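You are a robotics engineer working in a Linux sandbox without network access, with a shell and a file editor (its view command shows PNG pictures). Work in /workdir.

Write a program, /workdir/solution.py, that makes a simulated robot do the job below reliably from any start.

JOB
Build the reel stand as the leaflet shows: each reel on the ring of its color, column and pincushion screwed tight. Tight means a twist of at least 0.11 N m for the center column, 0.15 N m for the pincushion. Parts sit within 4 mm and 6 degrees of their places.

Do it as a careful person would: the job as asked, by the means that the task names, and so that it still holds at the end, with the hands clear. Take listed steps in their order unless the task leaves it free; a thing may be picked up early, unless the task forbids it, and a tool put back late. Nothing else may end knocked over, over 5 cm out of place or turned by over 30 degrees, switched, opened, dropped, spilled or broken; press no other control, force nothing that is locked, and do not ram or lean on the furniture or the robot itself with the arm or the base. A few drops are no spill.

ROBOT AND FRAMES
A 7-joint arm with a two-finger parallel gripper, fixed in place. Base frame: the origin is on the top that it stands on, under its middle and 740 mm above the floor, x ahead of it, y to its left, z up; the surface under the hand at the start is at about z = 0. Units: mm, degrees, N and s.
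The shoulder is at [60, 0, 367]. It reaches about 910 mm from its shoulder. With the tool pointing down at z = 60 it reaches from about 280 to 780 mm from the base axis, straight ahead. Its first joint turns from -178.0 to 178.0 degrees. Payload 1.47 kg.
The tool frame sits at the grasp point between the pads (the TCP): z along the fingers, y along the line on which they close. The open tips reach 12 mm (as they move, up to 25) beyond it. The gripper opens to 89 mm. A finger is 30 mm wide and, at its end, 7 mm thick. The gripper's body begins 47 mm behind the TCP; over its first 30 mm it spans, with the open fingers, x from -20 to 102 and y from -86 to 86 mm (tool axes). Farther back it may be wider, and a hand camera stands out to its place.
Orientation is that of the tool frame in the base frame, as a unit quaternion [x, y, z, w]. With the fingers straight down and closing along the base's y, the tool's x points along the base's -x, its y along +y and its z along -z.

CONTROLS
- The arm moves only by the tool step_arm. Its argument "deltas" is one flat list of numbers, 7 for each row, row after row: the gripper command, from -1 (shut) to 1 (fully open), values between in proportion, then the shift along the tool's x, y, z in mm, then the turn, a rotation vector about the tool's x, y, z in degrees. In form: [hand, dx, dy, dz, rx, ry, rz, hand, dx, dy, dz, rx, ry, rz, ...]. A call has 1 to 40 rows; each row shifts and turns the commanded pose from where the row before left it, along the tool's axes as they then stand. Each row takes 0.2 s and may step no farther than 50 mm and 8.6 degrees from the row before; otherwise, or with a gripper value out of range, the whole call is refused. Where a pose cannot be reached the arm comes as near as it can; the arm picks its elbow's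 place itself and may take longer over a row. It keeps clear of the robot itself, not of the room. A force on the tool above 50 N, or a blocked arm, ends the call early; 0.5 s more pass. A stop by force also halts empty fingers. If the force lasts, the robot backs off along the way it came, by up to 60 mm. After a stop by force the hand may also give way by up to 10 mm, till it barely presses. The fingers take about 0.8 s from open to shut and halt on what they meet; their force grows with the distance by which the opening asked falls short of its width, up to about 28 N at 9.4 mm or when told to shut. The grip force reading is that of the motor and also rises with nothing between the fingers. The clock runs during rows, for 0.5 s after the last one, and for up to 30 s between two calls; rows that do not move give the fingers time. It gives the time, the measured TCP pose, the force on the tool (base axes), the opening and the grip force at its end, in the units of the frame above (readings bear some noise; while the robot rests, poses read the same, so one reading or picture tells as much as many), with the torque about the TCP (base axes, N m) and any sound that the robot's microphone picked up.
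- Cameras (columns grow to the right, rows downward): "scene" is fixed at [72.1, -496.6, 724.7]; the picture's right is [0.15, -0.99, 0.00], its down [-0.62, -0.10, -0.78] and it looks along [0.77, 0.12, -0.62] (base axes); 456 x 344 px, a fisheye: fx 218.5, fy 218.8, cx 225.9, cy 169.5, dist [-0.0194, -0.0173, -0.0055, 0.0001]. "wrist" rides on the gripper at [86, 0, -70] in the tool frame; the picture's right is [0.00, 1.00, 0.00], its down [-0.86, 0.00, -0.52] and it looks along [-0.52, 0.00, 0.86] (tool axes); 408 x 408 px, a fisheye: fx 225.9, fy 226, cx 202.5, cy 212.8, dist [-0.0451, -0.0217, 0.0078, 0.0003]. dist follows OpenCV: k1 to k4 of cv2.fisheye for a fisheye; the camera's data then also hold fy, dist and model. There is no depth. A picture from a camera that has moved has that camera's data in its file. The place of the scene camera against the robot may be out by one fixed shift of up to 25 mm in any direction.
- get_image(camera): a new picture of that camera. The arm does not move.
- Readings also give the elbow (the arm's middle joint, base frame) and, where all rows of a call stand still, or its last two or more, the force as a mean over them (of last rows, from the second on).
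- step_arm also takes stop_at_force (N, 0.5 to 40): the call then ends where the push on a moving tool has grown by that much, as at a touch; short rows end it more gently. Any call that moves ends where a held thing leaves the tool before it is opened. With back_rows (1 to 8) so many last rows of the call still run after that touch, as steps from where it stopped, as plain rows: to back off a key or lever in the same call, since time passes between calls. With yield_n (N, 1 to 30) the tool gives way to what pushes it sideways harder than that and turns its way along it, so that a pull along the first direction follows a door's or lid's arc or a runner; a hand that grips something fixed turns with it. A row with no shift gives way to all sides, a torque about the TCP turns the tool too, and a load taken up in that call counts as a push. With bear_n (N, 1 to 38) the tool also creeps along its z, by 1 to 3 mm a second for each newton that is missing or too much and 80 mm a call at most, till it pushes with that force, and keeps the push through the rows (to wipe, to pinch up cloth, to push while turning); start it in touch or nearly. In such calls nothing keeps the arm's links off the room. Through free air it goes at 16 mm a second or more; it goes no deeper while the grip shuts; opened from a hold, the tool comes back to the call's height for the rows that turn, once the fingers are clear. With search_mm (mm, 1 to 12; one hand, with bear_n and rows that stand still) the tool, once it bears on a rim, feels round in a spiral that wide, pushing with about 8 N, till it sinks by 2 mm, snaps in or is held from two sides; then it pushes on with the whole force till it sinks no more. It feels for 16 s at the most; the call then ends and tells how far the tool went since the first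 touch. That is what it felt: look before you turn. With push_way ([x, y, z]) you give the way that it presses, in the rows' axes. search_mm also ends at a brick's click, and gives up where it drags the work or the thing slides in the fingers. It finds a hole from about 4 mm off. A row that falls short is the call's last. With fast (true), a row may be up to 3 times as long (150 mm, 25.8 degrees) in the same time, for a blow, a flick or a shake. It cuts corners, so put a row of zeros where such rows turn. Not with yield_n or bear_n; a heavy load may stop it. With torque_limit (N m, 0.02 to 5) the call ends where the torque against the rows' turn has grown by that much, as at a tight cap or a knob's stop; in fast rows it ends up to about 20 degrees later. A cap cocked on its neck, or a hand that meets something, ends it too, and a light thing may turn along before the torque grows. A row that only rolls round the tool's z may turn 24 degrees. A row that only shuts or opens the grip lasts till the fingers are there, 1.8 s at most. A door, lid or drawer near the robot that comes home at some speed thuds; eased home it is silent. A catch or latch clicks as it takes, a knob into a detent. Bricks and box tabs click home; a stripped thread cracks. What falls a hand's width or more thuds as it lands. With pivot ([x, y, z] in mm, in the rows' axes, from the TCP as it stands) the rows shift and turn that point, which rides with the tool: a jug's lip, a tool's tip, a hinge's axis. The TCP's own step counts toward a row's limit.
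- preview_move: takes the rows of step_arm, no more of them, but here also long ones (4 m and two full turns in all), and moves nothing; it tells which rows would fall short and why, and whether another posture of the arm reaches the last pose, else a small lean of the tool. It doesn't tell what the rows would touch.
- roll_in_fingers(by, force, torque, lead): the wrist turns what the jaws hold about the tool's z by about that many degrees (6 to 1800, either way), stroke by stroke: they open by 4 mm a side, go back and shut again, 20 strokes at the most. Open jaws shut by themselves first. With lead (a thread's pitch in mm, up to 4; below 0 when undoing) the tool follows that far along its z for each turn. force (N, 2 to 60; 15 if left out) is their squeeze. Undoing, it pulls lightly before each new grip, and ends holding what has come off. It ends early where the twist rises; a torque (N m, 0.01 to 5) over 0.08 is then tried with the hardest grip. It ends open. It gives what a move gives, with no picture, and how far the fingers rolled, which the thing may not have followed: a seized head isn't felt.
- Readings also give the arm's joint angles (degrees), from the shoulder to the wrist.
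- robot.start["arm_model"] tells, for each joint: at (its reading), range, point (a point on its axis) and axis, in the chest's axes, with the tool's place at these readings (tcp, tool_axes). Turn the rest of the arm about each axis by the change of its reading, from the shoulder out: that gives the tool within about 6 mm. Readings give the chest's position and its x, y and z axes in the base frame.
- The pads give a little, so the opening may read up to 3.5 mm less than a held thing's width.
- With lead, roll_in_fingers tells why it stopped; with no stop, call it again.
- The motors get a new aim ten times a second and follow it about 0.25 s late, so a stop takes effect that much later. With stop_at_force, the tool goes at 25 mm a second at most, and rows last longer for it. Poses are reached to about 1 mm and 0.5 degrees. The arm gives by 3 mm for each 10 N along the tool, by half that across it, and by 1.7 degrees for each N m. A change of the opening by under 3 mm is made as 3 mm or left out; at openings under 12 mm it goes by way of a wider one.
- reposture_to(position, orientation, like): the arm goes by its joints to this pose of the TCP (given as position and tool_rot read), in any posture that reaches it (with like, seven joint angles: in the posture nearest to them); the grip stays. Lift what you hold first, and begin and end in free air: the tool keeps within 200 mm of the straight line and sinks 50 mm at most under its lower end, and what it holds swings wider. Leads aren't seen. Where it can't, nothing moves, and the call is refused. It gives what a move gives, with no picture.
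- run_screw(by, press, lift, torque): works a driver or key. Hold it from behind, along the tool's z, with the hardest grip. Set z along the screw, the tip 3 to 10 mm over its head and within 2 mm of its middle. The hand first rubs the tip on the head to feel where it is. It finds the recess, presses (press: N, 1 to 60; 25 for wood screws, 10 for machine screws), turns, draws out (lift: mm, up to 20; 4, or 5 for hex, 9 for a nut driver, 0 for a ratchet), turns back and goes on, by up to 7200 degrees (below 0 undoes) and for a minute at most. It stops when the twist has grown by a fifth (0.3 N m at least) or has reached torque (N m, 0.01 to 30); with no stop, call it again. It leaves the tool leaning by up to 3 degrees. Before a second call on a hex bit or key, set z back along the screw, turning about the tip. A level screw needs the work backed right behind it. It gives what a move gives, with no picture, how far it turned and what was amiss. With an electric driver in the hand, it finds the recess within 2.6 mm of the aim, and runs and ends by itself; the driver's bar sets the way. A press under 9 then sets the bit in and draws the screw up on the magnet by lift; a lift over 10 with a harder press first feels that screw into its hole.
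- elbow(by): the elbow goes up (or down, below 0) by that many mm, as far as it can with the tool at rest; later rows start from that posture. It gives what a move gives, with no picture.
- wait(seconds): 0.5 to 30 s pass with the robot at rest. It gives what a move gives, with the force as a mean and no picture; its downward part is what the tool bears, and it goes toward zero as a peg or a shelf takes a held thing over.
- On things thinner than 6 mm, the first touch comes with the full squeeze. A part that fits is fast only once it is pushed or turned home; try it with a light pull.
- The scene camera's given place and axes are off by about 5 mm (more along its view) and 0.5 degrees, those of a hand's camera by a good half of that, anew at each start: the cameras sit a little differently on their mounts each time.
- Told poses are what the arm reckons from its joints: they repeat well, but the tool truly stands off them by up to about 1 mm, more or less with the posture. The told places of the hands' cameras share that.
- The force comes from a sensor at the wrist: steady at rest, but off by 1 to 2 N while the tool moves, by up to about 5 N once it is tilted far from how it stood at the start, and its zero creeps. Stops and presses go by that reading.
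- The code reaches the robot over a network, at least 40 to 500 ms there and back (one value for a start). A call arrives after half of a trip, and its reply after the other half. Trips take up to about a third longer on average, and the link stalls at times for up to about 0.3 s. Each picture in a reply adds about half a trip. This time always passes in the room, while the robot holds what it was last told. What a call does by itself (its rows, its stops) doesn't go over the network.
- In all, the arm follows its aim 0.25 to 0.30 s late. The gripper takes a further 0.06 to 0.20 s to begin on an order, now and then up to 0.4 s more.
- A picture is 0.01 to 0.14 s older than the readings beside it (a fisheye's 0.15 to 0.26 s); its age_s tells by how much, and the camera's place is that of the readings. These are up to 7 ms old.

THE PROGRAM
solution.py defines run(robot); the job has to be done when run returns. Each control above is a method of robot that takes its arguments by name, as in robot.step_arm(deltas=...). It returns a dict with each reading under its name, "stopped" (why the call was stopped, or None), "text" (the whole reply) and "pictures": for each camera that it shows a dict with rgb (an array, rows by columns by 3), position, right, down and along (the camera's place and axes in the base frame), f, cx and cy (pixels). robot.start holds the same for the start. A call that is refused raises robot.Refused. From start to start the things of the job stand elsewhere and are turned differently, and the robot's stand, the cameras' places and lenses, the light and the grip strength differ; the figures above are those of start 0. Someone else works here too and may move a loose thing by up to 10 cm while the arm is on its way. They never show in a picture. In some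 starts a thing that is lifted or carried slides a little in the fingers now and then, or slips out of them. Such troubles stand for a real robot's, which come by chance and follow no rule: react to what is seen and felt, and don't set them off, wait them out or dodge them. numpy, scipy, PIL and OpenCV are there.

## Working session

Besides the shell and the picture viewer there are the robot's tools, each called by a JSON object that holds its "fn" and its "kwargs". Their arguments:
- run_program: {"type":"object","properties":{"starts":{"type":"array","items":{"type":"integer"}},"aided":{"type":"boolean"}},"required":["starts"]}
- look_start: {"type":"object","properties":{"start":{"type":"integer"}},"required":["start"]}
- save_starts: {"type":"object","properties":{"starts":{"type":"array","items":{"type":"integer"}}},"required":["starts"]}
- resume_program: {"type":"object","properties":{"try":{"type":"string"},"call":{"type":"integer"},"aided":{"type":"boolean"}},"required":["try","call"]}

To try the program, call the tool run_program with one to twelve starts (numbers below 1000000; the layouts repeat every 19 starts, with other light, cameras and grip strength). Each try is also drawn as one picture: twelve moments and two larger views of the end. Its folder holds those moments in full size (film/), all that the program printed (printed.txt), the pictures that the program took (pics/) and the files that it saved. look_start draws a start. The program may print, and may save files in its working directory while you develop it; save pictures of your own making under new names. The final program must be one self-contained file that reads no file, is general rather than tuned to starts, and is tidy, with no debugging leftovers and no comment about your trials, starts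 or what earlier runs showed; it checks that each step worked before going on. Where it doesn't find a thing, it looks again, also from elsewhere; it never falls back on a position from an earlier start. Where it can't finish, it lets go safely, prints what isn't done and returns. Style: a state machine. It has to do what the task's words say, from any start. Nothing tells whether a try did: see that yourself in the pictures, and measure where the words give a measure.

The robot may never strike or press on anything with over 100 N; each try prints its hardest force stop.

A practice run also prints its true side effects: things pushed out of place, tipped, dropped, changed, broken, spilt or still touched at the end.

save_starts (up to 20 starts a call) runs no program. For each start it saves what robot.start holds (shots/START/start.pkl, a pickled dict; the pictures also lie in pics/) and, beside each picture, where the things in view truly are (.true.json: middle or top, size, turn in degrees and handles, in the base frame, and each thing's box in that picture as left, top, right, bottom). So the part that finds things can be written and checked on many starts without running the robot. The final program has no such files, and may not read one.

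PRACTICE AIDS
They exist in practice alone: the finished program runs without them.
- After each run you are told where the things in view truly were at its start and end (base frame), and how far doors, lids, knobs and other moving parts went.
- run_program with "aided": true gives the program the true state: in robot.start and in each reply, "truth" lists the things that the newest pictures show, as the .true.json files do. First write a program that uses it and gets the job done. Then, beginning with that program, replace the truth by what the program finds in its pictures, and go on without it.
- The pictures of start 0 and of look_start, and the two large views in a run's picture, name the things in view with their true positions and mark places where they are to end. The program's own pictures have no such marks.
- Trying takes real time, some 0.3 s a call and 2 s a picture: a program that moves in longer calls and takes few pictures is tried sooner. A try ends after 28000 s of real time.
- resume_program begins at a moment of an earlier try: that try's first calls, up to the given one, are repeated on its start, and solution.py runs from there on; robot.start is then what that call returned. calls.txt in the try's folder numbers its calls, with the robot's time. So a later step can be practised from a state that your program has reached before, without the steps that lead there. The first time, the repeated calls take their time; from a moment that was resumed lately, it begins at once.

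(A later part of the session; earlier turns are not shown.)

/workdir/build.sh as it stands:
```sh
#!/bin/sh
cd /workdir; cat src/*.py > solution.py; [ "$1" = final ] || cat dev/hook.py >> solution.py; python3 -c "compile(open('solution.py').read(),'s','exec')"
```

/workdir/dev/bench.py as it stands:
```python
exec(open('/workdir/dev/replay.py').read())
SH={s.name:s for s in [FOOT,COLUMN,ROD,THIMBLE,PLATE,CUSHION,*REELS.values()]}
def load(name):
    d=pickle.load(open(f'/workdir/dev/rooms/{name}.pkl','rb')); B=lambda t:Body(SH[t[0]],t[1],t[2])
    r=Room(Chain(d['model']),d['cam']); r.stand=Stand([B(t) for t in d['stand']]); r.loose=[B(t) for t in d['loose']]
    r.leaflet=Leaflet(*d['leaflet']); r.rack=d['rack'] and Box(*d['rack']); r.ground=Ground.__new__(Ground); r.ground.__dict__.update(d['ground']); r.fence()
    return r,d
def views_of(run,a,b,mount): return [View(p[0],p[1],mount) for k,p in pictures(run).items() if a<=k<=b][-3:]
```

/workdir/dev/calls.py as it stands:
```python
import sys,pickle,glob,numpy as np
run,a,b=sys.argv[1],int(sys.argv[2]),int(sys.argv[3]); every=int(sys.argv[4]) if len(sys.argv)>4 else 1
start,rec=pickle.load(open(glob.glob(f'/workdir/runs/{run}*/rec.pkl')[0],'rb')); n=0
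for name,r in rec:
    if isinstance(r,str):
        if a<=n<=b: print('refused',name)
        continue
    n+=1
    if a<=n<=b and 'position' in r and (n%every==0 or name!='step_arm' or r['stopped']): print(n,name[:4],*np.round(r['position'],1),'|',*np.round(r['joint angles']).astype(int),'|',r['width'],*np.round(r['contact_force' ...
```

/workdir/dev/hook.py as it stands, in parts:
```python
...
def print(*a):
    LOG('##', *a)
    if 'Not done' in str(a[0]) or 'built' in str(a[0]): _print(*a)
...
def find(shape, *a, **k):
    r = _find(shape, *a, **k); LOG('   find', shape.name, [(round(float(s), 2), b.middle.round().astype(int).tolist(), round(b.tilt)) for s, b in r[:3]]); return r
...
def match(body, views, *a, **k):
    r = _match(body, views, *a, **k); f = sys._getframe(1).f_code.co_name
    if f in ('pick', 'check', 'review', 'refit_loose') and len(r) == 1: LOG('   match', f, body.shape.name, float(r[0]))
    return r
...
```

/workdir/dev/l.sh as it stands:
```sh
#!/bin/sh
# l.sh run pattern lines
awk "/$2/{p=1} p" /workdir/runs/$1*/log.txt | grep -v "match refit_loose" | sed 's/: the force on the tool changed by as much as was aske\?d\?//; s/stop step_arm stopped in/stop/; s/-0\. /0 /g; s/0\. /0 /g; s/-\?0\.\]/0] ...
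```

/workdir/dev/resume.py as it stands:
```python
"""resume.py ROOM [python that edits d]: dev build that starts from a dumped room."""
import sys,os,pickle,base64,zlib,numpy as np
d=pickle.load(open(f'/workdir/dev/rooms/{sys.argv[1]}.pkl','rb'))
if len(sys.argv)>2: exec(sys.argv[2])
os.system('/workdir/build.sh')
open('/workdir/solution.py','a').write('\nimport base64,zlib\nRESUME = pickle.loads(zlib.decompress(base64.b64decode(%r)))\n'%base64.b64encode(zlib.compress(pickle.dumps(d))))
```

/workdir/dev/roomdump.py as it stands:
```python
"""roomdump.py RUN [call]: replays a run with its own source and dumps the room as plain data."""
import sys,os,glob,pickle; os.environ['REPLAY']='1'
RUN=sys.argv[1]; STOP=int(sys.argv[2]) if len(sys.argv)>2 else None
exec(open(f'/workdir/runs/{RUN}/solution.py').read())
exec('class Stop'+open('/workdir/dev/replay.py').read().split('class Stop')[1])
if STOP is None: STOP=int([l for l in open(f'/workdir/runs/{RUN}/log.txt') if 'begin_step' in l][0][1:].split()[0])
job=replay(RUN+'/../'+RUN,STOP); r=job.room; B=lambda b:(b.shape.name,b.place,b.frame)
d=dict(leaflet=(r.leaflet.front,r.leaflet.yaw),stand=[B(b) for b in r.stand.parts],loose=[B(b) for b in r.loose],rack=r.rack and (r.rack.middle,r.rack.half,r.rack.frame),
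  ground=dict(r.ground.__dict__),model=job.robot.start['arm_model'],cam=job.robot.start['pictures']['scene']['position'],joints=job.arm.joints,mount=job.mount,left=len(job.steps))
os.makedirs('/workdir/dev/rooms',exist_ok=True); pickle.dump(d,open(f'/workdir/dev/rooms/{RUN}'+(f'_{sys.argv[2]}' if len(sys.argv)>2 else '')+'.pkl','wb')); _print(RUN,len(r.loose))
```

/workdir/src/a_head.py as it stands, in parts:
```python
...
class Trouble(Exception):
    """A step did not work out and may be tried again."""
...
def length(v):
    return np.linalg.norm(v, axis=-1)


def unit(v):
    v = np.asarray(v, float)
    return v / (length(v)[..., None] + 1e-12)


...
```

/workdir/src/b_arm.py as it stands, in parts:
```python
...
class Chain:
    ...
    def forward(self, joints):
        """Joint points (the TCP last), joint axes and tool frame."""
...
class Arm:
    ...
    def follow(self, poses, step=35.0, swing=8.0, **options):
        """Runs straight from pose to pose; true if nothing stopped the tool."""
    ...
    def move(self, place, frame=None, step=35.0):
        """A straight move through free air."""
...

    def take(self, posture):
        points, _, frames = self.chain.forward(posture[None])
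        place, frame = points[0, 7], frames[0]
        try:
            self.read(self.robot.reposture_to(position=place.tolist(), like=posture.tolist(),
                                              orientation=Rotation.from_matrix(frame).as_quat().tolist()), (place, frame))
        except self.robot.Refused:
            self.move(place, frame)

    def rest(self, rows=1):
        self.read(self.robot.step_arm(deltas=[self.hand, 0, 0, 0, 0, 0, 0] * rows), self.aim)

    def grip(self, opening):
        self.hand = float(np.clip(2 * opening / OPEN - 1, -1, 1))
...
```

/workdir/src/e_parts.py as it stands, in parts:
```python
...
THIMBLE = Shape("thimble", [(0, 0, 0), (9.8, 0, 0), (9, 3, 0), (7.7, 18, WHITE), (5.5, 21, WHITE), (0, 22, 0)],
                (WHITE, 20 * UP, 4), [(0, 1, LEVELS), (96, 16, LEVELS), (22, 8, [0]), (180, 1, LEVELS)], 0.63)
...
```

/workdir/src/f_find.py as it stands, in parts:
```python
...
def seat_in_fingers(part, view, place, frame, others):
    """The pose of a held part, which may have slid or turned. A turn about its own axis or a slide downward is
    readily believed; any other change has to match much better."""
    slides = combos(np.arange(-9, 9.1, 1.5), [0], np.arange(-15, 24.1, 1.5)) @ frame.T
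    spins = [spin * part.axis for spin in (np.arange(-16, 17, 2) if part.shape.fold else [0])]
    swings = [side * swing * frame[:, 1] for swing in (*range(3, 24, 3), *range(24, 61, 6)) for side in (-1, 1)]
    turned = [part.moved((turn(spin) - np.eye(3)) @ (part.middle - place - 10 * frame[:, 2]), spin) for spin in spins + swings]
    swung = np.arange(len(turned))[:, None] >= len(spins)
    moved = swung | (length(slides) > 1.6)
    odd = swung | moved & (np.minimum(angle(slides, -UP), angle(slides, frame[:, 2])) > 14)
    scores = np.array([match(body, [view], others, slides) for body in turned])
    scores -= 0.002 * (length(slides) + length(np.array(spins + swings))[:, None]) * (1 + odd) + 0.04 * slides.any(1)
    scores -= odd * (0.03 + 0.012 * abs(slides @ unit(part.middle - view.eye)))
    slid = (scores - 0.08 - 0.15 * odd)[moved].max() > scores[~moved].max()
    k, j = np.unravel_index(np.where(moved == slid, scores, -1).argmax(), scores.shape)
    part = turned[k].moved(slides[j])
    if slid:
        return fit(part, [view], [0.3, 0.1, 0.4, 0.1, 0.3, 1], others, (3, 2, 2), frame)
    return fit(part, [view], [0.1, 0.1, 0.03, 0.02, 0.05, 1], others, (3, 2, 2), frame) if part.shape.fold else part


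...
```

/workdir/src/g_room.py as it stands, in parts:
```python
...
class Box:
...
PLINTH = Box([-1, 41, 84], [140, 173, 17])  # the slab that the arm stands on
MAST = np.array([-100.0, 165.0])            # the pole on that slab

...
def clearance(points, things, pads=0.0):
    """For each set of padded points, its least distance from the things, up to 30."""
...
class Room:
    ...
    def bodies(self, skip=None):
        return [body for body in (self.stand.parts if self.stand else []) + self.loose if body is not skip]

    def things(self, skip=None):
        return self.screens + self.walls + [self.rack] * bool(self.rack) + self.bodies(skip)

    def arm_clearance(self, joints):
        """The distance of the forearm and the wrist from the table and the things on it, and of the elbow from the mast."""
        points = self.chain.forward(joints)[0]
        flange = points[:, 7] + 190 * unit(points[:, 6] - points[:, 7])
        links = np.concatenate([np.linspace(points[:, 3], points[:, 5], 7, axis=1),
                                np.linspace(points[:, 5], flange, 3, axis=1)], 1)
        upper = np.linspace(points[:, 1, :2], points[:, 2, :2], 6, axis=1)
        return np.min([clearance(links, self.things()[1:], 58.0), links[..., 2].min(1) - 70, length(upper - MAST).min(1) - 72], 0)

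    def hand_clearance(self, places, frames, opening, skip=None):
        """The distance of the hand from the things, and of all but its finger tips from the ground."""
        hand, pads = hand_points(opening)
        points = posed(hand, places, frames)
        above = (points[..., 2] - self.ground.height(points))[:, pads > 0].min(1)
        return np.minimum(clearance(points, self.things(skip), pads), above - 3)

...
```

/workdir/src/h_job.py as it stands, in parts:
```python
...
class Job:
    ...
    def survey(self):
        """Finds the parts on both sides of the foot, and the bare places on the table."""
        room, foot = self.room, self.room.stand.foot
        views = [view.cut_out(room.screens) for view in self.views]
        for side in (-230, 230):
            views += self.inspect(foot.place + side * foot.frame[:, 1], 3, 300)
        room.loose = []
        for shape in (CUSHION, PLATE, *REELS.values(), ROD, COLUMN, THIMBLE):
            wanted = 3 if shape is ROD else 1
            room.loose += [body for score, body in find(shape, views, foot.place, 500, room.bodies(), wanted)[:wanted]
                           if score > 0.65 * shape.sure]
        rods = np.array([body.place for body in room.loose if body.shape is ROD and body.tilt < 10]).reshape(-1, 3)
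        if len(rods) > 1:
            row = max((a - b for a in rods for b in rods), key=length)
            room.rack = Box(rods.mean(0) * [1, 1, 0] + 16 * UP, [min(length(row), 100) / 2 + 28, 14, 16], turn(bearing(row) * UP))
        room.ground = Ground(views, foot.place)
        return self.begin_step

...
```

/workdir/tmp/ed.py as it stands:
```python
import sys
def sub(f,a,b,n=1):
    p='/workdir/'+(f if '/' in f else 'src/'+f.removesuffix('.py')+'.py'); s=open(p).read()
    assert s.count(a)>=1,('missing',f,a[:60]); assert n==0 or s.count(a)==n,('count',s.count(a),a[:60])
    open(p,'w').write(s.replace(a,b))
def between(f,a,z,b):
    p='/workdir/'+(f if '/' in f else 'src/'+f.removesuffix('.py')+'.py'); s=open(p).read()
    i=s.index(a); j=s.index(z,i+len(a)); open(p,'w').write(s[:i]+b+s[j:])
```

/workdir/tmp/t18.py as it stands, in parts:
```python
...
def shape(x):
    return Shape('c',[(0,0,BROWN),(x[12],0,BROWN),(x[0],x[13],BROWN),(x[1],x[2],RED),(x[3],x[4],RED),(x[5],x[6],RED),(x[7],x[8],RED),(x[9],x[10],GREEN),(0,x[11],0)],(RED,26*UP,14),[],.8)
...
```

View /workdir/tmp/m.png

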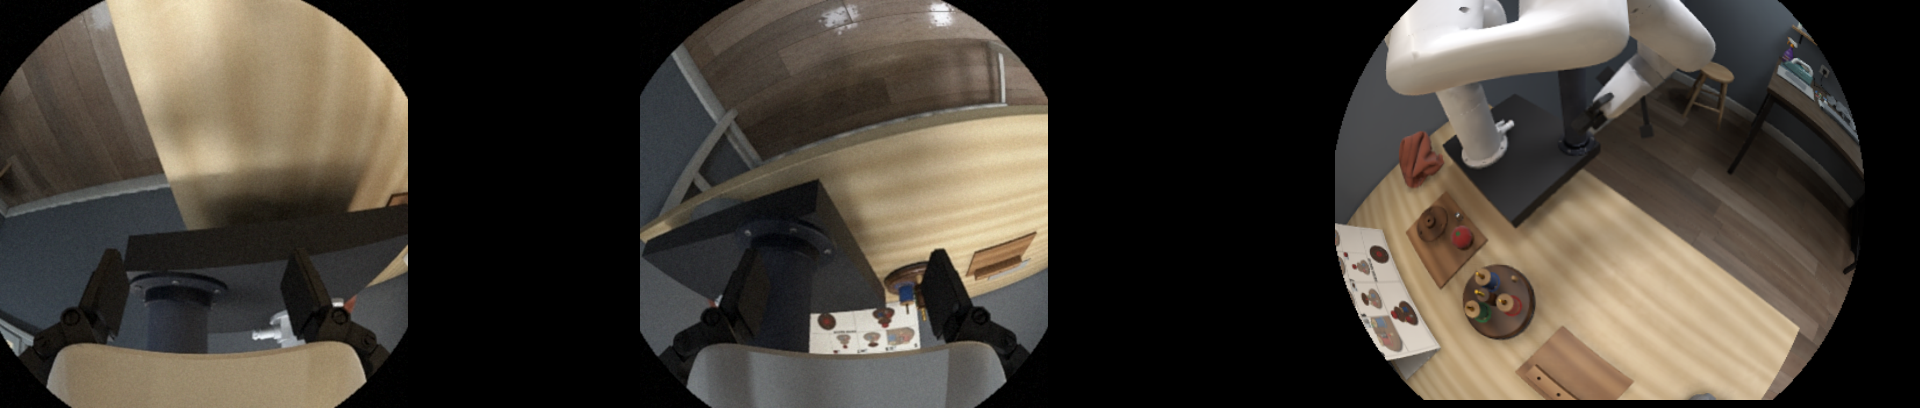

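```bash
cd /workdir; export OMP_NUM_THREADS=1 OPENBLAS_NUM_THREADS=1; for r in 031_start61 034_start72; do python3 dev/calls.py $r 0 2000 | grep -B2 -A2 refused | cut -c1-90; grep -B3 REFUSED runs/$r/log.txt | grep "^\[" ; done; dev/l.sh 034_start75 "set_down centre" 14; echo; dev/l.sh 034_start75 "insert thimble" 16
```

```text
1 step 115.2 -483.9 244.0 | -79 9 -4 120 1 51 96 | 88.8 0 0 0 
refused reposture_to
3 step 100.7 -359.2 342.1 | -84 -38 0 155 0 42 0 | 88.8 0 -1 0 
4 step 101.0 -359.4 342.5 | -84 -38 0 155 0 42 0 | 88.8 0 0 0 
--
15 repo 423.4 -160.2 344.6 | -23 -29 -1 148 0 41 0 | 88.8 1 0 0 
16 repo 294.6 -320.1 344.6 | -53 -29 0 148 0 41 0 | 88.8 1 0 0 
refused reposture_to
17 step 99.5 -358.9 342.5 | -87 -38 3 155 3 42 -2 | 88.8 0 0 0 
18 repo -74.2 -308.1 336.2 | -112 -45 -2 160 -2 43 1 | 88.8 1 0 0 
[0 0s] find_foot centre column
453 repo 15.1 624.6 175.4 | 96 29 -1 115 16 10 62 | 48.6 0 0 0 
454 repo 26.6 557.5 174.9 | 108 32 -4 140 26 -46 42 | 48.6 0 0 0 
refused reposture_to
455 step 25.9 557.2 115.2 | 109 44 -4 134 27 -49 41 | 48.6 0 0 0 
456 step 26.6 557.4 65.0 | 106 53 -2 129 25 -54 42 | 48.6 0 0 0 
[449 743s] pick green reel
[80 117s] set_down centre column
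 inhand [0 0 0] [ 0 0 0] m 0.80 T[ 0 0.9 -0.1] tilt 90/90
 stop row 6: the held thing left the tool; the commanded pose is [561.5 -16.3 88.9] [0.2 0.3 0.1] [-0.04, 0.03, 0.0] 0.00
## centre column: something is in the hand's way
[87 128s] recover centre column
 letgo [ -2. 29. 1. 121. 0 29. 120]
[91 133s] locate centre column
[91 133s] seek centre column
 find centre column [(0.82, [566, -7, 13], 90)]
[103 148s] locate centre column
 find centre column [(0.85, [565, -7, 13], 90)]
[112 160s] pick centre column
 part [565.5 -7.3 12.5] T[ 0.5 1.7 -0.5] tilt 90/90
 match pick centre column 0.89

[619 975s] insert thimble
 inhand [ 0 0 0] [0 0 0] m 0.18 T[-0.4 -0.5 0.1] tilt 0/1
 stand [-0.3 0 ] 0.20 m 0.65 True T[-0.6 1.2 -0.4] tilt 0/0
 inhand [0 0 0] [0 0 0] m 0.16 T[-0.2 -0.7 -0.1] tilt 0/1
 stand [ 0.2 -0.1] -0.20 m 0.68 True T[-0.4 1.1 -0.4] tilt 0/0
 stop row 15 [ 379.3 -214.1 55.7] [-0.1 -0.2 -0.3] [0.04, 0.01, -0.01] 18.40
 lower: mouth [0 0] above -0.30
## BADFIT [ 2 0 -12]
 inhand [-1.4 0 10.7] [0 0 0] m 0.24 T[ 0.3 -1.7 -11.7] tilt 0/1
 letgo [ 379.2 -215.7 15.3] [ -35. 22. 1. 145. -2. 13. -120]
[636 998s] check thimble
 stand [-0.2 0.2] 0.10 m 0.79 True T[-0.6 1.3 -0.4] tilt 0/0
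 match check thimble 0.63
## thimble: in place, 0.6 mm and 0.0 degrees off
 rods [-1.5 4. ] T[-0.4 1.4 -0.6] tilt 3/3 [ 0.1 -0.2] T[ 0.1 0.8 -0.5] tilt 0/0 [ 0 -0.2] T[-0.1 0.7 -0.5] tilt 0/0
[645 1010s] begin_step top plate
```

```bash
cd /workdir; cat > tmp/t59.py <<'E'
import re,glob,sys,numpy as np,collections
M=collections.defaultdict(list)
for d in sys.argv[1:]:
  for f in sorted(glob.glob(f'/workdir/runs/{d}*/log.txt')):
    st=''; prev=''
    for l in open(f):
        if l[0]=='[': st=l.split(']')[1].strip()
        m=re.match(r'  inhand \[(.*?)\] \[(.*?)\] m (\S+) T\[(.*?)\] tilt (\S+)',l)
        if m and not ('start21' in f and 'pincushion' in st):
            s,r,t=(np.array(m[k].split(),float) for k in (1,2,4)); M[st.split()[-1] if 'rod' not in st else 'rod'].append(float(m[3]))
            if np.linalg.norm(s)>2.2: print(f.split('/')[-2][1:],st[:18],s.round(),np.linalg.norm(r).round(),m[3],'err',np.linalg.norm(t).round(1),m[5])
for k,v in M.items(): print(k,len(v),np.percentile(v,[0,5,25,50,90]).round(2))
E
python3 tmp/t59.py 028 031 032 034
```

```text
32_start66 insert rod for the [ 4.  0. 24.] 0.0 0.50 err 10.8 0/1
32_start66 insert rod for the [-13.  -0.  -1.] 15.0 0.71 err 13.4 15/1
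32_start66 insert top plate [-0.  0.  4.] 1.0 0.92 err 1.3 0/0
34_start75 insert thimble [-1. -0. 11.] 0.0 0.24 err 11.8 0/1
34_start75 insert top plate [-0.  0.  6.] 5.0 0.81 err 0.7 0/0
34_start76 insert green reel [ 0. -0.  4.] 0.0 0.94 err 0.7 0/0
34_start77 insert rod for the [-3. -0. 17.] 0.0 0.49 err 4.0 0/1
34_start77 insert red reel [ 0. -0.  3.] 0.0 0.84 err 0.6 0/0
column 146 [0.41 0.64 0.69 0.74 0.81]
rod 222 [0.11 0.18 0.33 0.48 0.59]
reel 251 [0.09 0.44 0.8  0.85 0.94]
thimble 93 [0.02 0.08 0.19 0.31 0.48]
plate 95 [0.45 0.55 0.83 0.88 0.92]
pincushion 81 [0.82 0.84 0.87 0.9  0.95]
```

```bash
cd /workdir/tmp; export OMP_NUM_THREADS=1 OPENBLAS_NUM_THREADS=1; python3 ../dev/roomdump.py 034_start73 614 | tail -1; cat > e7.py <<'E'
from ed import *
sub('g_room','''MAST = np.array([-100.0, 165.0])            # the pole on that slab''','''MAST = Box([-100, 165, 500], [40, 40, 410]) # the pole on that slab''')
sub('g_room','''        return self.screens + self.walls + [self.rack]''','''        return [MAST] + self.screens + self.walls + [self.rack]''')
between('g_room','''        """The distance of the forearm and the wrist''','''    def hand_clearance''','''        """The distance of the forearm and the wrist from the table and the things on it, and of the whole arm from the mast."""
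        points = self.chain.forward(joints)[0]
        flange = points[:, 7] + 190 * unit(points[:, 6] - points[:, 7])
        links = np.concatenate([np.linspace(points[:, 3], points[:, 5], 7, axis=1),
                                np.linspace(points[:, 5], flange, 3, axis=1)], 1)
        whole = np.concatenate([np.linspace(points[:, 1], points[:, 2], 6, axis=1), links], 1)
        things = [thing for thing in self.things() if thing not in (PLINTH, MAST)]
        return np.min([clearance(links, things, 58.0), links[..., 2].min(1) - 70,
                       length((whole - MAST.middle)[..., :2]).min(1) - 72], 0)

''')
sub('b_arm','''        except self.robot.Refused:
            self.move(place, frame)
''','''        except self.robot.Refused:
            start = self.aim
            self.follow([(place, frame)])
            if self.stopped or abs(self.joints - posture)[:4].max() > 20:
                self.follow([start])
                raise Trouble("the arm finds no way there")
''')
sub('b_arm','''    def take(self, posture):
''','''    def take(self, posture):
        """Goes to a posture by the joints or, where that is refused, along a straight line."""
''')
sub('f_find','> scores[~moved].max()','> max(scores[~moved].max(), 0.15)')
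sub('h_job','''            room.loose += [body for score, body in find(shape, views, foot.place, 500, room.bodies(), wanted)[:wanted]
                           if score > 0.65 * shape.sure]
''','''            found = find(shape, views, foot.place, 500, room.bodies(), wanted)
            room.loose += [body for k, (score, body) in enumerate(found)
                           if score > 0.65 * shape.sure and (k < wanted or shape is THIMBLE and score > found[0][0] - 0.1)]
''')
E
python3 e7.py; cat t35.py | head -30; ls ../dev/rooms | tr '\n' ' '
```

```text
034_start73 3
exec(open('/workdir/dev/bench.py').read())
import collections
rng=np.random.default_rng(int(sys.argv[1])); names=[os.path.basename(f)[:-4] for f in sorted(glob.glob('/workdir/dev/rooms/*.pkl')) if f.count('_')==1]
C=collections.Counter(); bad=[]
for it in range(int(sys.argv[2])):
    name=names[rng.integers(len(names))]; r,d=load(name); steps=leaflet_steps(); n=rng.integers(10); foot=r.stand.foot
    for s in steps[:n]:
        r.loose.remove([b for b in r.loose if b.shape is s.shape][0]); r.stand=Stand(r.stand.parts+[r.seats(s)[0].moved((s.home-s.rest)*UP)])
    step=steps[n]; b0=[b for b in r.loose if b.shape is step.shape][0]; r.loose.remove(b0)
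    tilt={'top plate':0,'pincushion':rng.choice([0,34,120]),'thimble':rng.choice([0,96,96])}.get(step.shape.name,90)
    fr=turn(rng.uniform(0,360)*UP)@turn([0,tilt,0])
    def at(p):
        b=Body(step.shape,[0,0,0],fr); b=b.moved(p*[1,1,0]-b.middle*[1,1,0]-b.lowest*UP); return b.moved(8*UP*(r.ground.height(b.middle)>6))
    def free(b):
        pts=b.place+np.vstack([b.shape.rims[:,0],np.outer(np.arange(0,b.shape.height,3),UP)])@b.frame.T
        return min(t.gap(pts).min() for t in r.things())>0
    for _ in range(100):
        p=b0.middle+(foot.middle-b0.middle)*rng.choice([0,rng.uniform()])+rng.normal(0,25,3)
        if free(at(p)): break
    way=heading(rng.uniform(0,360))
    for k in range(int(rng.uniform(0,70))):
        if not free(at(p+2*way)): break
        p=p+2*way
    body=at(p); r.loose.append(body); res=''; p0=body.middle
    for k in range(5):
        pl=r.plan(body,step,[],d['joints'])
        if pl: res+='FUS'[pl[1]]; break
        try: q=r.tug(body,d['joints'])
        except Trouble: res+='X'; break
        res+='d'; r.loose.remove(body); body=body.moved(q[3]-0.5*(q[3]-(q[3]@body.axis)*body.axis)*(body.tilt>60)*[1,1,0]); r.loose.append(body)
019_start35.pkl 019_start4.pkl 020_start1.pkl 020_start19.pkl 020_start3.pkl 020_start6.pkl 020_start8.pkl 021_start5.pkl 021_start7.pkl 021_start9.pkl 024_start13.pkl 024_start2.pkl 026_start10.pkl 026_start11.pkl 026_start12.pkl 026_start14.pkl 026_start14_114.pkl 026_start15.pkl 026_start17.pkl 026_start17_372.pkl 028_start21_852.pkl 032_start66_240.pkl 034_start73_614.pkl 
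```

```bash
cd /workdir/tmp; export OMP_NUM_THREADS=1 OPENBLAS_NUM_THREADS=1; python3 ../dev/resume.py 034_start73_614 "d.update(left=3,only=1); print(len(d['stand']),[b[0] for b in d['loose']])"
```

```text
8 ['pincushion', 'thimble', 'top plate']
```

{"fn": "resume_program", "kwargs": {"try": "034_start73", "call": 614, "aided": true}}

```text
start 73: the program ran to its end; ended at 1045 s after 96 calls; force stops 0; side effects: none; picture: runs/035_start73/film.png
truly, at the start (base frame, mm): brass rod middle [330.0, 560.0, 52.0], turned 90.0 degrees; cotton reel middle [232.0, 499.0, 31.0], turned 123.0 degrees; brass rod middle [330.0, 510.0, 52.0], turned 90.0 degrees; cotton reel middle [210.0, 386.0, 17.0], turned 172.0 degrees; brass rod middle [330.0, 460.0, 52.0], turned 90.0 degrees; cotton reel middle [257.0, 640.0, 23.0], turned 167.0 degrees; top plate middle [293.0, -3.0, 26.0], turned -88.0 degrees; thimble middle [219.0, 45.0, 19.0], turned 92.0 degrees; center column middle [377.0, -7.0, 21.0], turned -148.0 degrees; pincushion middle [245.0, 111.0, 31.0], turned 92.0 degrees; stand leaflet middle [567.0, 49.0, 133.0], turned -91.0 degrees; top parts board middle [292.0, 42.0, 9.0], turned -88.0 degrees; stand foot middle [280.0, 280.0, 21.0], turned -90.0 degrees
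truly, at the end (base frame, mm): cotton reel middle [259.0, 316.0, 49.0], turned -97.0 degrees; brass rod middle [259.0, 316.0, 54.0], turned -101.0 degrees; cotton reel middle [320.0, 279.0, 49.0], turned 16.0 degrees; brass rod middle [320.0, 279.0, 54.0], turned -44.0 degrees; cotton reel middle [258.0, 245.0, 49.0], turned 107.0 degrees; top plate middle [293.0, -3.0, 26.0], turned -88.0 degrees; thimble middle [215.0, 279.0, 37.0], turned -142.0 degrees; center column middle [279.0, 280.0, 71.0], turned -131.0 degrees; pincushion middle [325.0, 118.0, 31.0], turned 91.0 degrees; stand foot middle [279.0, 280.0, 21.0], turned -90.0 degrees; reel board middle [290.0, 510.0, 16.0], turned -90.0 degrees; small neck band middle [450.0, 598.0, 2.0], its own corners [[415.0, 518.0, 1.0], [481.0, 518.0, 1.0], [484.0, 519.0, 2.0], [417.0, 518.0, 3.0]], 56% lying open; top parts board middle [292.0, 42.0, 9.0], turned -88.0 degrees; stand leaflet middle [567.0, 49.0, 133.0], turned -91.0 degrees
The reel stand is built.
```

```bash
cd /workdir; dev/l.sh 035_start73 "locate" 30 | grep -v "^ stand\|SLID\|inhand"; python3 dev/calls.py 035_start73 0 24 | grep -v step | cut -c1-80
```

```text
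[0 0s] locate thimble
 REFUSED reposture_to it found no way there; nothing moved
 find thimble [(0.48, [-86, 204, 37], 93), (0.27, [-120, 310, 35], 90), (0.19, [-117, 324, 37], 0)]
[11 938s] locate thimble
[11 938s] seek thimble
[17 945s] seek thimble
 find thimble [(0.7, [219, 45, 19], 0), (0.46, [439, 359, 37], 0), (0.08, [140, 58, 37], 0)]
[27 956s] locate thimble
 find thimble [(0.63, [219, 45, 19], 0), (0.43, [214, 18, 10], 100), (0.27, [102, 153, 37], 0)]
[37 966s] pick thimble
 part [219.3 44.5 19. ] T[ 0.3 -0.5 0 ] tilt 0/0
 match pick thimble 0.63
 stop row 12 [221.8 46.1 44.1] [-0.3 -0.1 1. ] [0.02, -0.16, -0.01] 32.70
 held [ 9.5 0 25.9] 29.90 w 17.10 purpose 0 [ 20 6. 2. 163. -8. 41. -3.]
[51 989s] insert thimble
 stop row 15 [211.1 282.5 65.2] [-0.5 0.5 0.6] [-0.04, -0.05, -0.02] 16.50
 lower: mouth [0 0] above 0.79
 letgo [215. 280.4 28. ] [ 77. 18. -3. 149. -57. 34. -24.]
[69 1012s] check thimble
 match check thimble 0.63
## thimble: in place, 2.1 mm and 0.1 degrees off
 rods [-0.6 -0.3] T[ 0.1 -0.2 -0.5] tilt 0/0 [-0.2 -0.1] T[ 0.3 -0.8 -0.5] tilt 0/0 [0.4 0.1] T[-0.5 -0.7 -0.5] tilt 0/0
[80 1024s] begin_step 
[80 1024s] review 
1 repo 259.0 239.9 150.7 | 48 -11 1 165 22 21 110 | 88.8 0 0 0 
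2 repo 122.1 285.2 150.1 | 71 -10 1 162 23 33 73 | 88.8 0 0 0 
3 repo -14.3 261.3 159.4 | 94 -10 2 159 24 45 37 | 88.8 0 0 0 
refused reposture_to
9 repo -86.9 307.1 132.1 | 106 23 5 123 5 69 8 | 88.8 0 0 0 
12 repo -86.3 300.8 137.9 | 107 10 6 139 4 51 10 | 88.8 0 0 0 
15 repo -2.6 270.1 138.0 | 95 -4 -1 158 24 41 33 | 88.8 0 0 0 
18 repo 183.9 237.7 144.0 | 59 -9 1 161 9 39 2 | 88.8 0 0 0 
19 repo 307.3 99.6 153.7 | 22 -14 3 164 -6 37 -30 | 88.8 0 0 0 
22 repo 366.8 49.4 137.6 | 11 6 -3 144 4 50 4 | 88.8 0 0 0 
```

```bash
cd /workdir; cp -r src tmp/src_034; ./build.sh final; wc -l solution.py; python3 -m pyflakes solution.py 2>&1 | head; awk 'length>120{print FILENAME":"FNR": "$0}' src/*.py | sed 's/^src.//; s/:  */: /'
```

```text
1714 solution.py
python3.13: No module named pyflakes
b_arm.py:31: miss = np.hstack([places - points[:, 7], turn_between(np.eye(3), frames @ reached.swapaxes(1, 2)), fold]) * weights
b_arm.py:36: step = drift + (slope @ np.linalg.solve(slope.swapaxes(1, 2) @ slope + 1e-3 * np.eye(7), rest[..., None]))[..., 0]
b_arm.py:134: orientation=Rotation.from_matrix(frame).as_quat().tolist()), (place, frame))
c_view.py:38: xx, yy, xy = ((a * b).mean(2) for a, b in ((self.slope_x,) * 2, (self.slope_y,) * 2, (self.slope_x, self.slope_y)))
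c_view.py:52: tones = {RED: red, GREEN: ramp(u, -0.1, -0.28) * ramp(v, 0.12, 0) * (1 - glare), BLUE: ramp(v - u / 2, 0.34, 0.46),
c_view.py:53: BRASS: brass, BROWN: ramp(u, 0.01, 0.08) * (1 - red) * (1 - brass), DARK: ramp(grey / blur(grey, 4), 0.8, 0.5),
c_view.py:56: PAPER: np.maximum(ramp(np.hypot(u + 0.1, v - 0.2), 0.15, 0.1), ramp(self.rgb[..., 2], 220, 235)) * ramp(blue, -0.12, 0),
c_view.py:80: hidden = cv2.dilate(np.any([screen.hides(far, self.eye) for screen in screens], 0).astype(np.uint8), np.ones((3, 3)))
d_shape.py:21: rims += [(radius * w + height * UP, np.cross(UP, w), *(n[0] * w + n[1] * UP for n in normals[k - 1:k + 1]),
d_shape.py:27: spots += [(r * w + h * UP, normals[k, 0] * w + normals[k, 1] * UP, tones[k]) for w in self.around(r / 2.5)]
d_shape.py:31: spots += [(centre + share * radius * w, UP, tone) for w in self.around(radius / 2.5) for share in (0.5, 0.87) if tone]
d_shape.py:35: self.gaps = np.array([[-cv2.pointPolygonTest(section, (r, h), True) for r in np.arange(0, self.radius + 20, 0.5)]
d_shape.py:181: found.append(((view.pixels(foot.place + [*x[6:8], 0] + points @ turn(x[8] * UP).T) - pixels) * normals).sum(1))
e_parts.py:11: COLUMN = Shape("centre column", [(0, 0, BROWN), (12.9, 0, BROWN), (12.9, 13, BROWN), (11.6, 16, BROWN), (12.4, 22, BROWN),
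e_parts.py:19: (tone, 23 * UP, 9), [(0, 1, LEVELS), (90, 24, LEVELS), (15, 8, [0]), (35, 12, [0]), (55, 16, [0]), (76, 20, [0])], 0.75)
e_parts.py:29: (RED, 28 * UP, 14), [(0, 1, LEVELS)] + [(tilt, 18, (0, 8)) for tilt in (15, 34, 60, 85, 120, 160)] + [(180, 1, LEVELS)], 0.8)
e_parts.py:35: leaning against its axis by lean at most. Its hole is felt for in steps of play. A screwed part rests on its thread at the height rest; it needs the
e_parts.py:38: def __init__(self, name, shape, spot, entry, home, grips, width, lean, play, rest=None, lead=0.0, tight=0.0, firm=0.0):
e_parts.py:47: return [Step("centre column", COLUMN, middle, 41, DECK, (52, 42, 32), 25.5, 0, 1.4, rest=30, lead=1.5, tight=0.11, firm=0.36),
e_parts.py:48: *(Step(f"rod for the {REELS[tone].name}", ROD, at, DECK, 10, (72, 80, 58, 44), 6.1, 90, 1.5) for tone, at in RINGS.items()),
e_parts.py:49: *(Step(REELS[tone].name, REELS[tone], at, 97, DECK, (40, 30, 48), 33.4, 30, 2.2) for tone, at in RINGS.items()),
e_parts.py:52: Step("pincushion", CUSHION, middle, 116, 104, (28, 20), 55.1, 0, 1.4, rest=111.5, lead=1.25, tight=0.15, firm=0.28)]
f_find.py:61: levels = {round((level + spot[2] * np.cos(np.radians(tilt)) + 0.8 * shape.radius * np.sin(np.radians(tilt))) / 8) * 8
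f_find.py:69: peaks = blur(np.max([np.min([np.roll(holes, (-41 / step * heading(spin + k)[:2]).round().astype(int), (0, 1))
f_find.py:83: body = max((body.moved(0, spin * body.axis) for spin in range(0, 120, 6)), key=lambda b: match(b, views, others)[0])
f_find.py:95: turned = [part.moved((turn(spin) - np.eye(3)) @ (part.middle - place - 10 * frame[:, 2]), spin) for spin in spins + swings]
f_find.py:132: doubt += agreement(views, WHITE, body.middle * [1, 1, 0] + 4 * UP + 22 * heading(np.arange(0, 360, 15))).mean()
g_room.py:45: corners = self.middle + (self.half * [[-1, -1, -1], [-1, 1, -1], [-1, 1, 1], [-1, -1, 1], [-1, -1, -1]]) @ self.frame.T
g_room.py:65: found.append((score[i, j], plan[middle, middle] + turn(yaw * UP) @ [8 * (i - middle), 8 * (j - middle), 0], yaw))
g_room.py:144: """The distance of the forearm and the wrist from the table and the things on it, and of the whole arm from the mast."""
g_room.py:171: cost += np.interp(length(places - place), [10, 25, 70, 80], [8, 4, 4, 0]) * ramp(length(turn_between(frame, frames)), 30, 10)
g_room.py:184: cost += abs(leans) / 30 + (more + back) / 60 + sum(5 * ramp(angle(ways, target - eye), 45, 0) for eye in earlier)
g_room.py:230: yaws, leans, heights = combos(np.arange(0, 360, 10), sorted(range(-widest, widest + 1, 15), key=abs), step.grips).T
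g_room.py:243: cost += abs(leans) / 25 + angle(frames[:, :, 2], -UP) / 45 + 0.2 * ranks + 2 * ramp(cover, 22, 4) + 3 * abs(frames[:, 2, 1])
g_room.py:259: found.append(Grasp(cost[k] + 2.5 * ramp(gap, 12, 1) + (opening < step.width + 9), leans[k], places[k], frames[k],
g_room.py:296: return [self.home(step).moved((step.rest - step.home) * UP, spin * UP) for spin in range(0, 360, 120 if step.shape.fold else 10)]
g_room.py:302: cost = length(spots - near) / 400 + 3 * ramp(room, 110, 30) + 1.5 * ramp((spots - self.leaflet.front) @ inward, -60, 20)
g_room.py:318: part = min((held.carried(place, tool_frame(0, lean)) for lean in range(-70, 71, 2)), key=lambda body: abs(body.tilt - 86))
g_room.py:325: purposes = [(FIT, 0, step.lean), (STAND_UP, again, 50 if body.shape is not ROD else -1), (SHIFT, again + 2 + 4 * step.pickups, 180)]
g_room.py:334: best = min(best, (cost + self.placings(grasp.held, step.width, goals, now, body)[0], grasp, purpose, shift),
g_room.py:344: which, yaws, leans, sides = combos(range(len(crests)), np.arange(0, 360, 20), (0, -20, 20, -40, 40, -60, 60), (0, -4, 4)).T
g_room.py:354: """The press and the shift that best drag a body into the open. One that lies rolls by half of a sideways shift."""
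g_room.py:361: room += 50 * ramp(length((rims - SHOULDER)[..., :2]), 100, 240) - self.ground.height(rims) * 4 / body.shape.radius
h_job.py:3: NUDGES = [(0, 0), (0, 0), (1, 0), (-1, 0), (0, 1), (0, -1), (2, 0), (-2, 0), (1.2, 1.2), (-1.2, -1.2), (1.2, -1.2), (-1.2, 1.2)]
h_job.py:69: self.go(*self.room.vantage(target, distance, self.floor, [v.eye for v in views], arm.joints, self.held, arm.width))
h_job.py:85: hole = min((foot.place + foot.frame @ at + 10 * UP for at in RINGS.values()), key=lambda h: length(h - rod.place))
h_job.py:109: for body in [b for b in room.loose if length(b.middle - centre) < 170 and len(best_views(views, b.middle, 2)) > 1]:
h_job.py:116: room.loose += [b for score, b in find(body.shape, views, body.middle, 130, others)[:1] if score > 0.8 * body.shape.sure]
h_job.py:123: part = seat_in_fingers(self.held.carried(arm.place, arm.frame), view, arm.place, arm.frame, self.room.stand.parts)
h_job.py:159: yaws = [a for a in yaws if abs((SHOULDER + 400 * heading(a) - foot.place) @ foot.frame[:, 1]) < 570]
h_job.py:202: if score > 0.65 * shape.sure and (k < wanted or shape is THIMBLE and score > found[0][0] - 0.1)]
h_job.py:206: room.rack = Box(rods.mean(0) * [1, 1, 0] + 16 * UP, [min(length(row), 100) / 2 + 28, 14, 16], turn(bearing(row) * UP))
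h_job.py:217: ((0, -230), (0, 230), (0, 0), (-200, -300), (-200, 300), (0, 480), (0, -480), (220, 200), (-250, 0))]
h_job.py:227: guess = min(guesses, key=lambda body: (far := length(body.middle - room.stand.middle)) + 9 * body.tilt * (far > 100))
h_job.py:254: if score > 0.65 * shape.sure and all(length(body.middle - blank) > 20 for blank in self.blanks)][:1]
h_job.py:273: if match(seen, [view], others)[0] < 0.5 * step.shape.sure / (1 + step.failures) or length(place - grasp.place) > 3.5:
h_job.py:286: self.held = held.moved(-held.middle * [0, 1, 0], unit(np.cross(held.axis, held.axis * [1, 0, 1])) * angle(held.axis, held.axis * [1, 0, 1]))
h_job.py:335: """A rod that has slid along its length looks much the same, so its end is felt for on the foot, beside its hole."""
h_job.py:380: place, twisted = self.hold_at(turned, 2.5 * heading(137 * k) if legs else mouth + 0.2 * min(k, 4) * heading(137 * k))
h_job.py:405: goal, mouth = self.line_up(seat, step.entry + 12, step.play * (nudge[0] * np.cross(UP, across) + nudge[1] * across))
h_job.py:406: if angle(self.held.axis, taken) > 15 or step.lead and (angle(self.held.axis, -UP) > 4 or abs(self.held.place[0]) > 3):
h_job.py:479: if match(part, views, room.stand.parts)[0] < max(0.7 * step.shape.sure, 0.33) or length(off[:2]) > 3.8 or part.tilt > 8:
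```

```bash
cd /workdir && cat build.sh && wc -l src/*.py solution.py && awk 'length>120{print FILENAME":"FNR": "length}' src/*.py | wc -l
```

```text
#!/bin/sh
cd /workdir; cat src/*.py > solution.py; [ "$1" = final ] || cat dev/hook.py >> solution.py; python3 -c "compile(open('solution.py').read(),'s','exec')"
   102 src/a_head.py
   150 src/b_arm.py
   118 src/c_view.py
   188 src/d_shape.py
    54 src/e_parts.py
   150 src/f_find.py
   378 src/g_room.py
   574 src/h_job.py
  1714 solution.py
  3428 total
62
```

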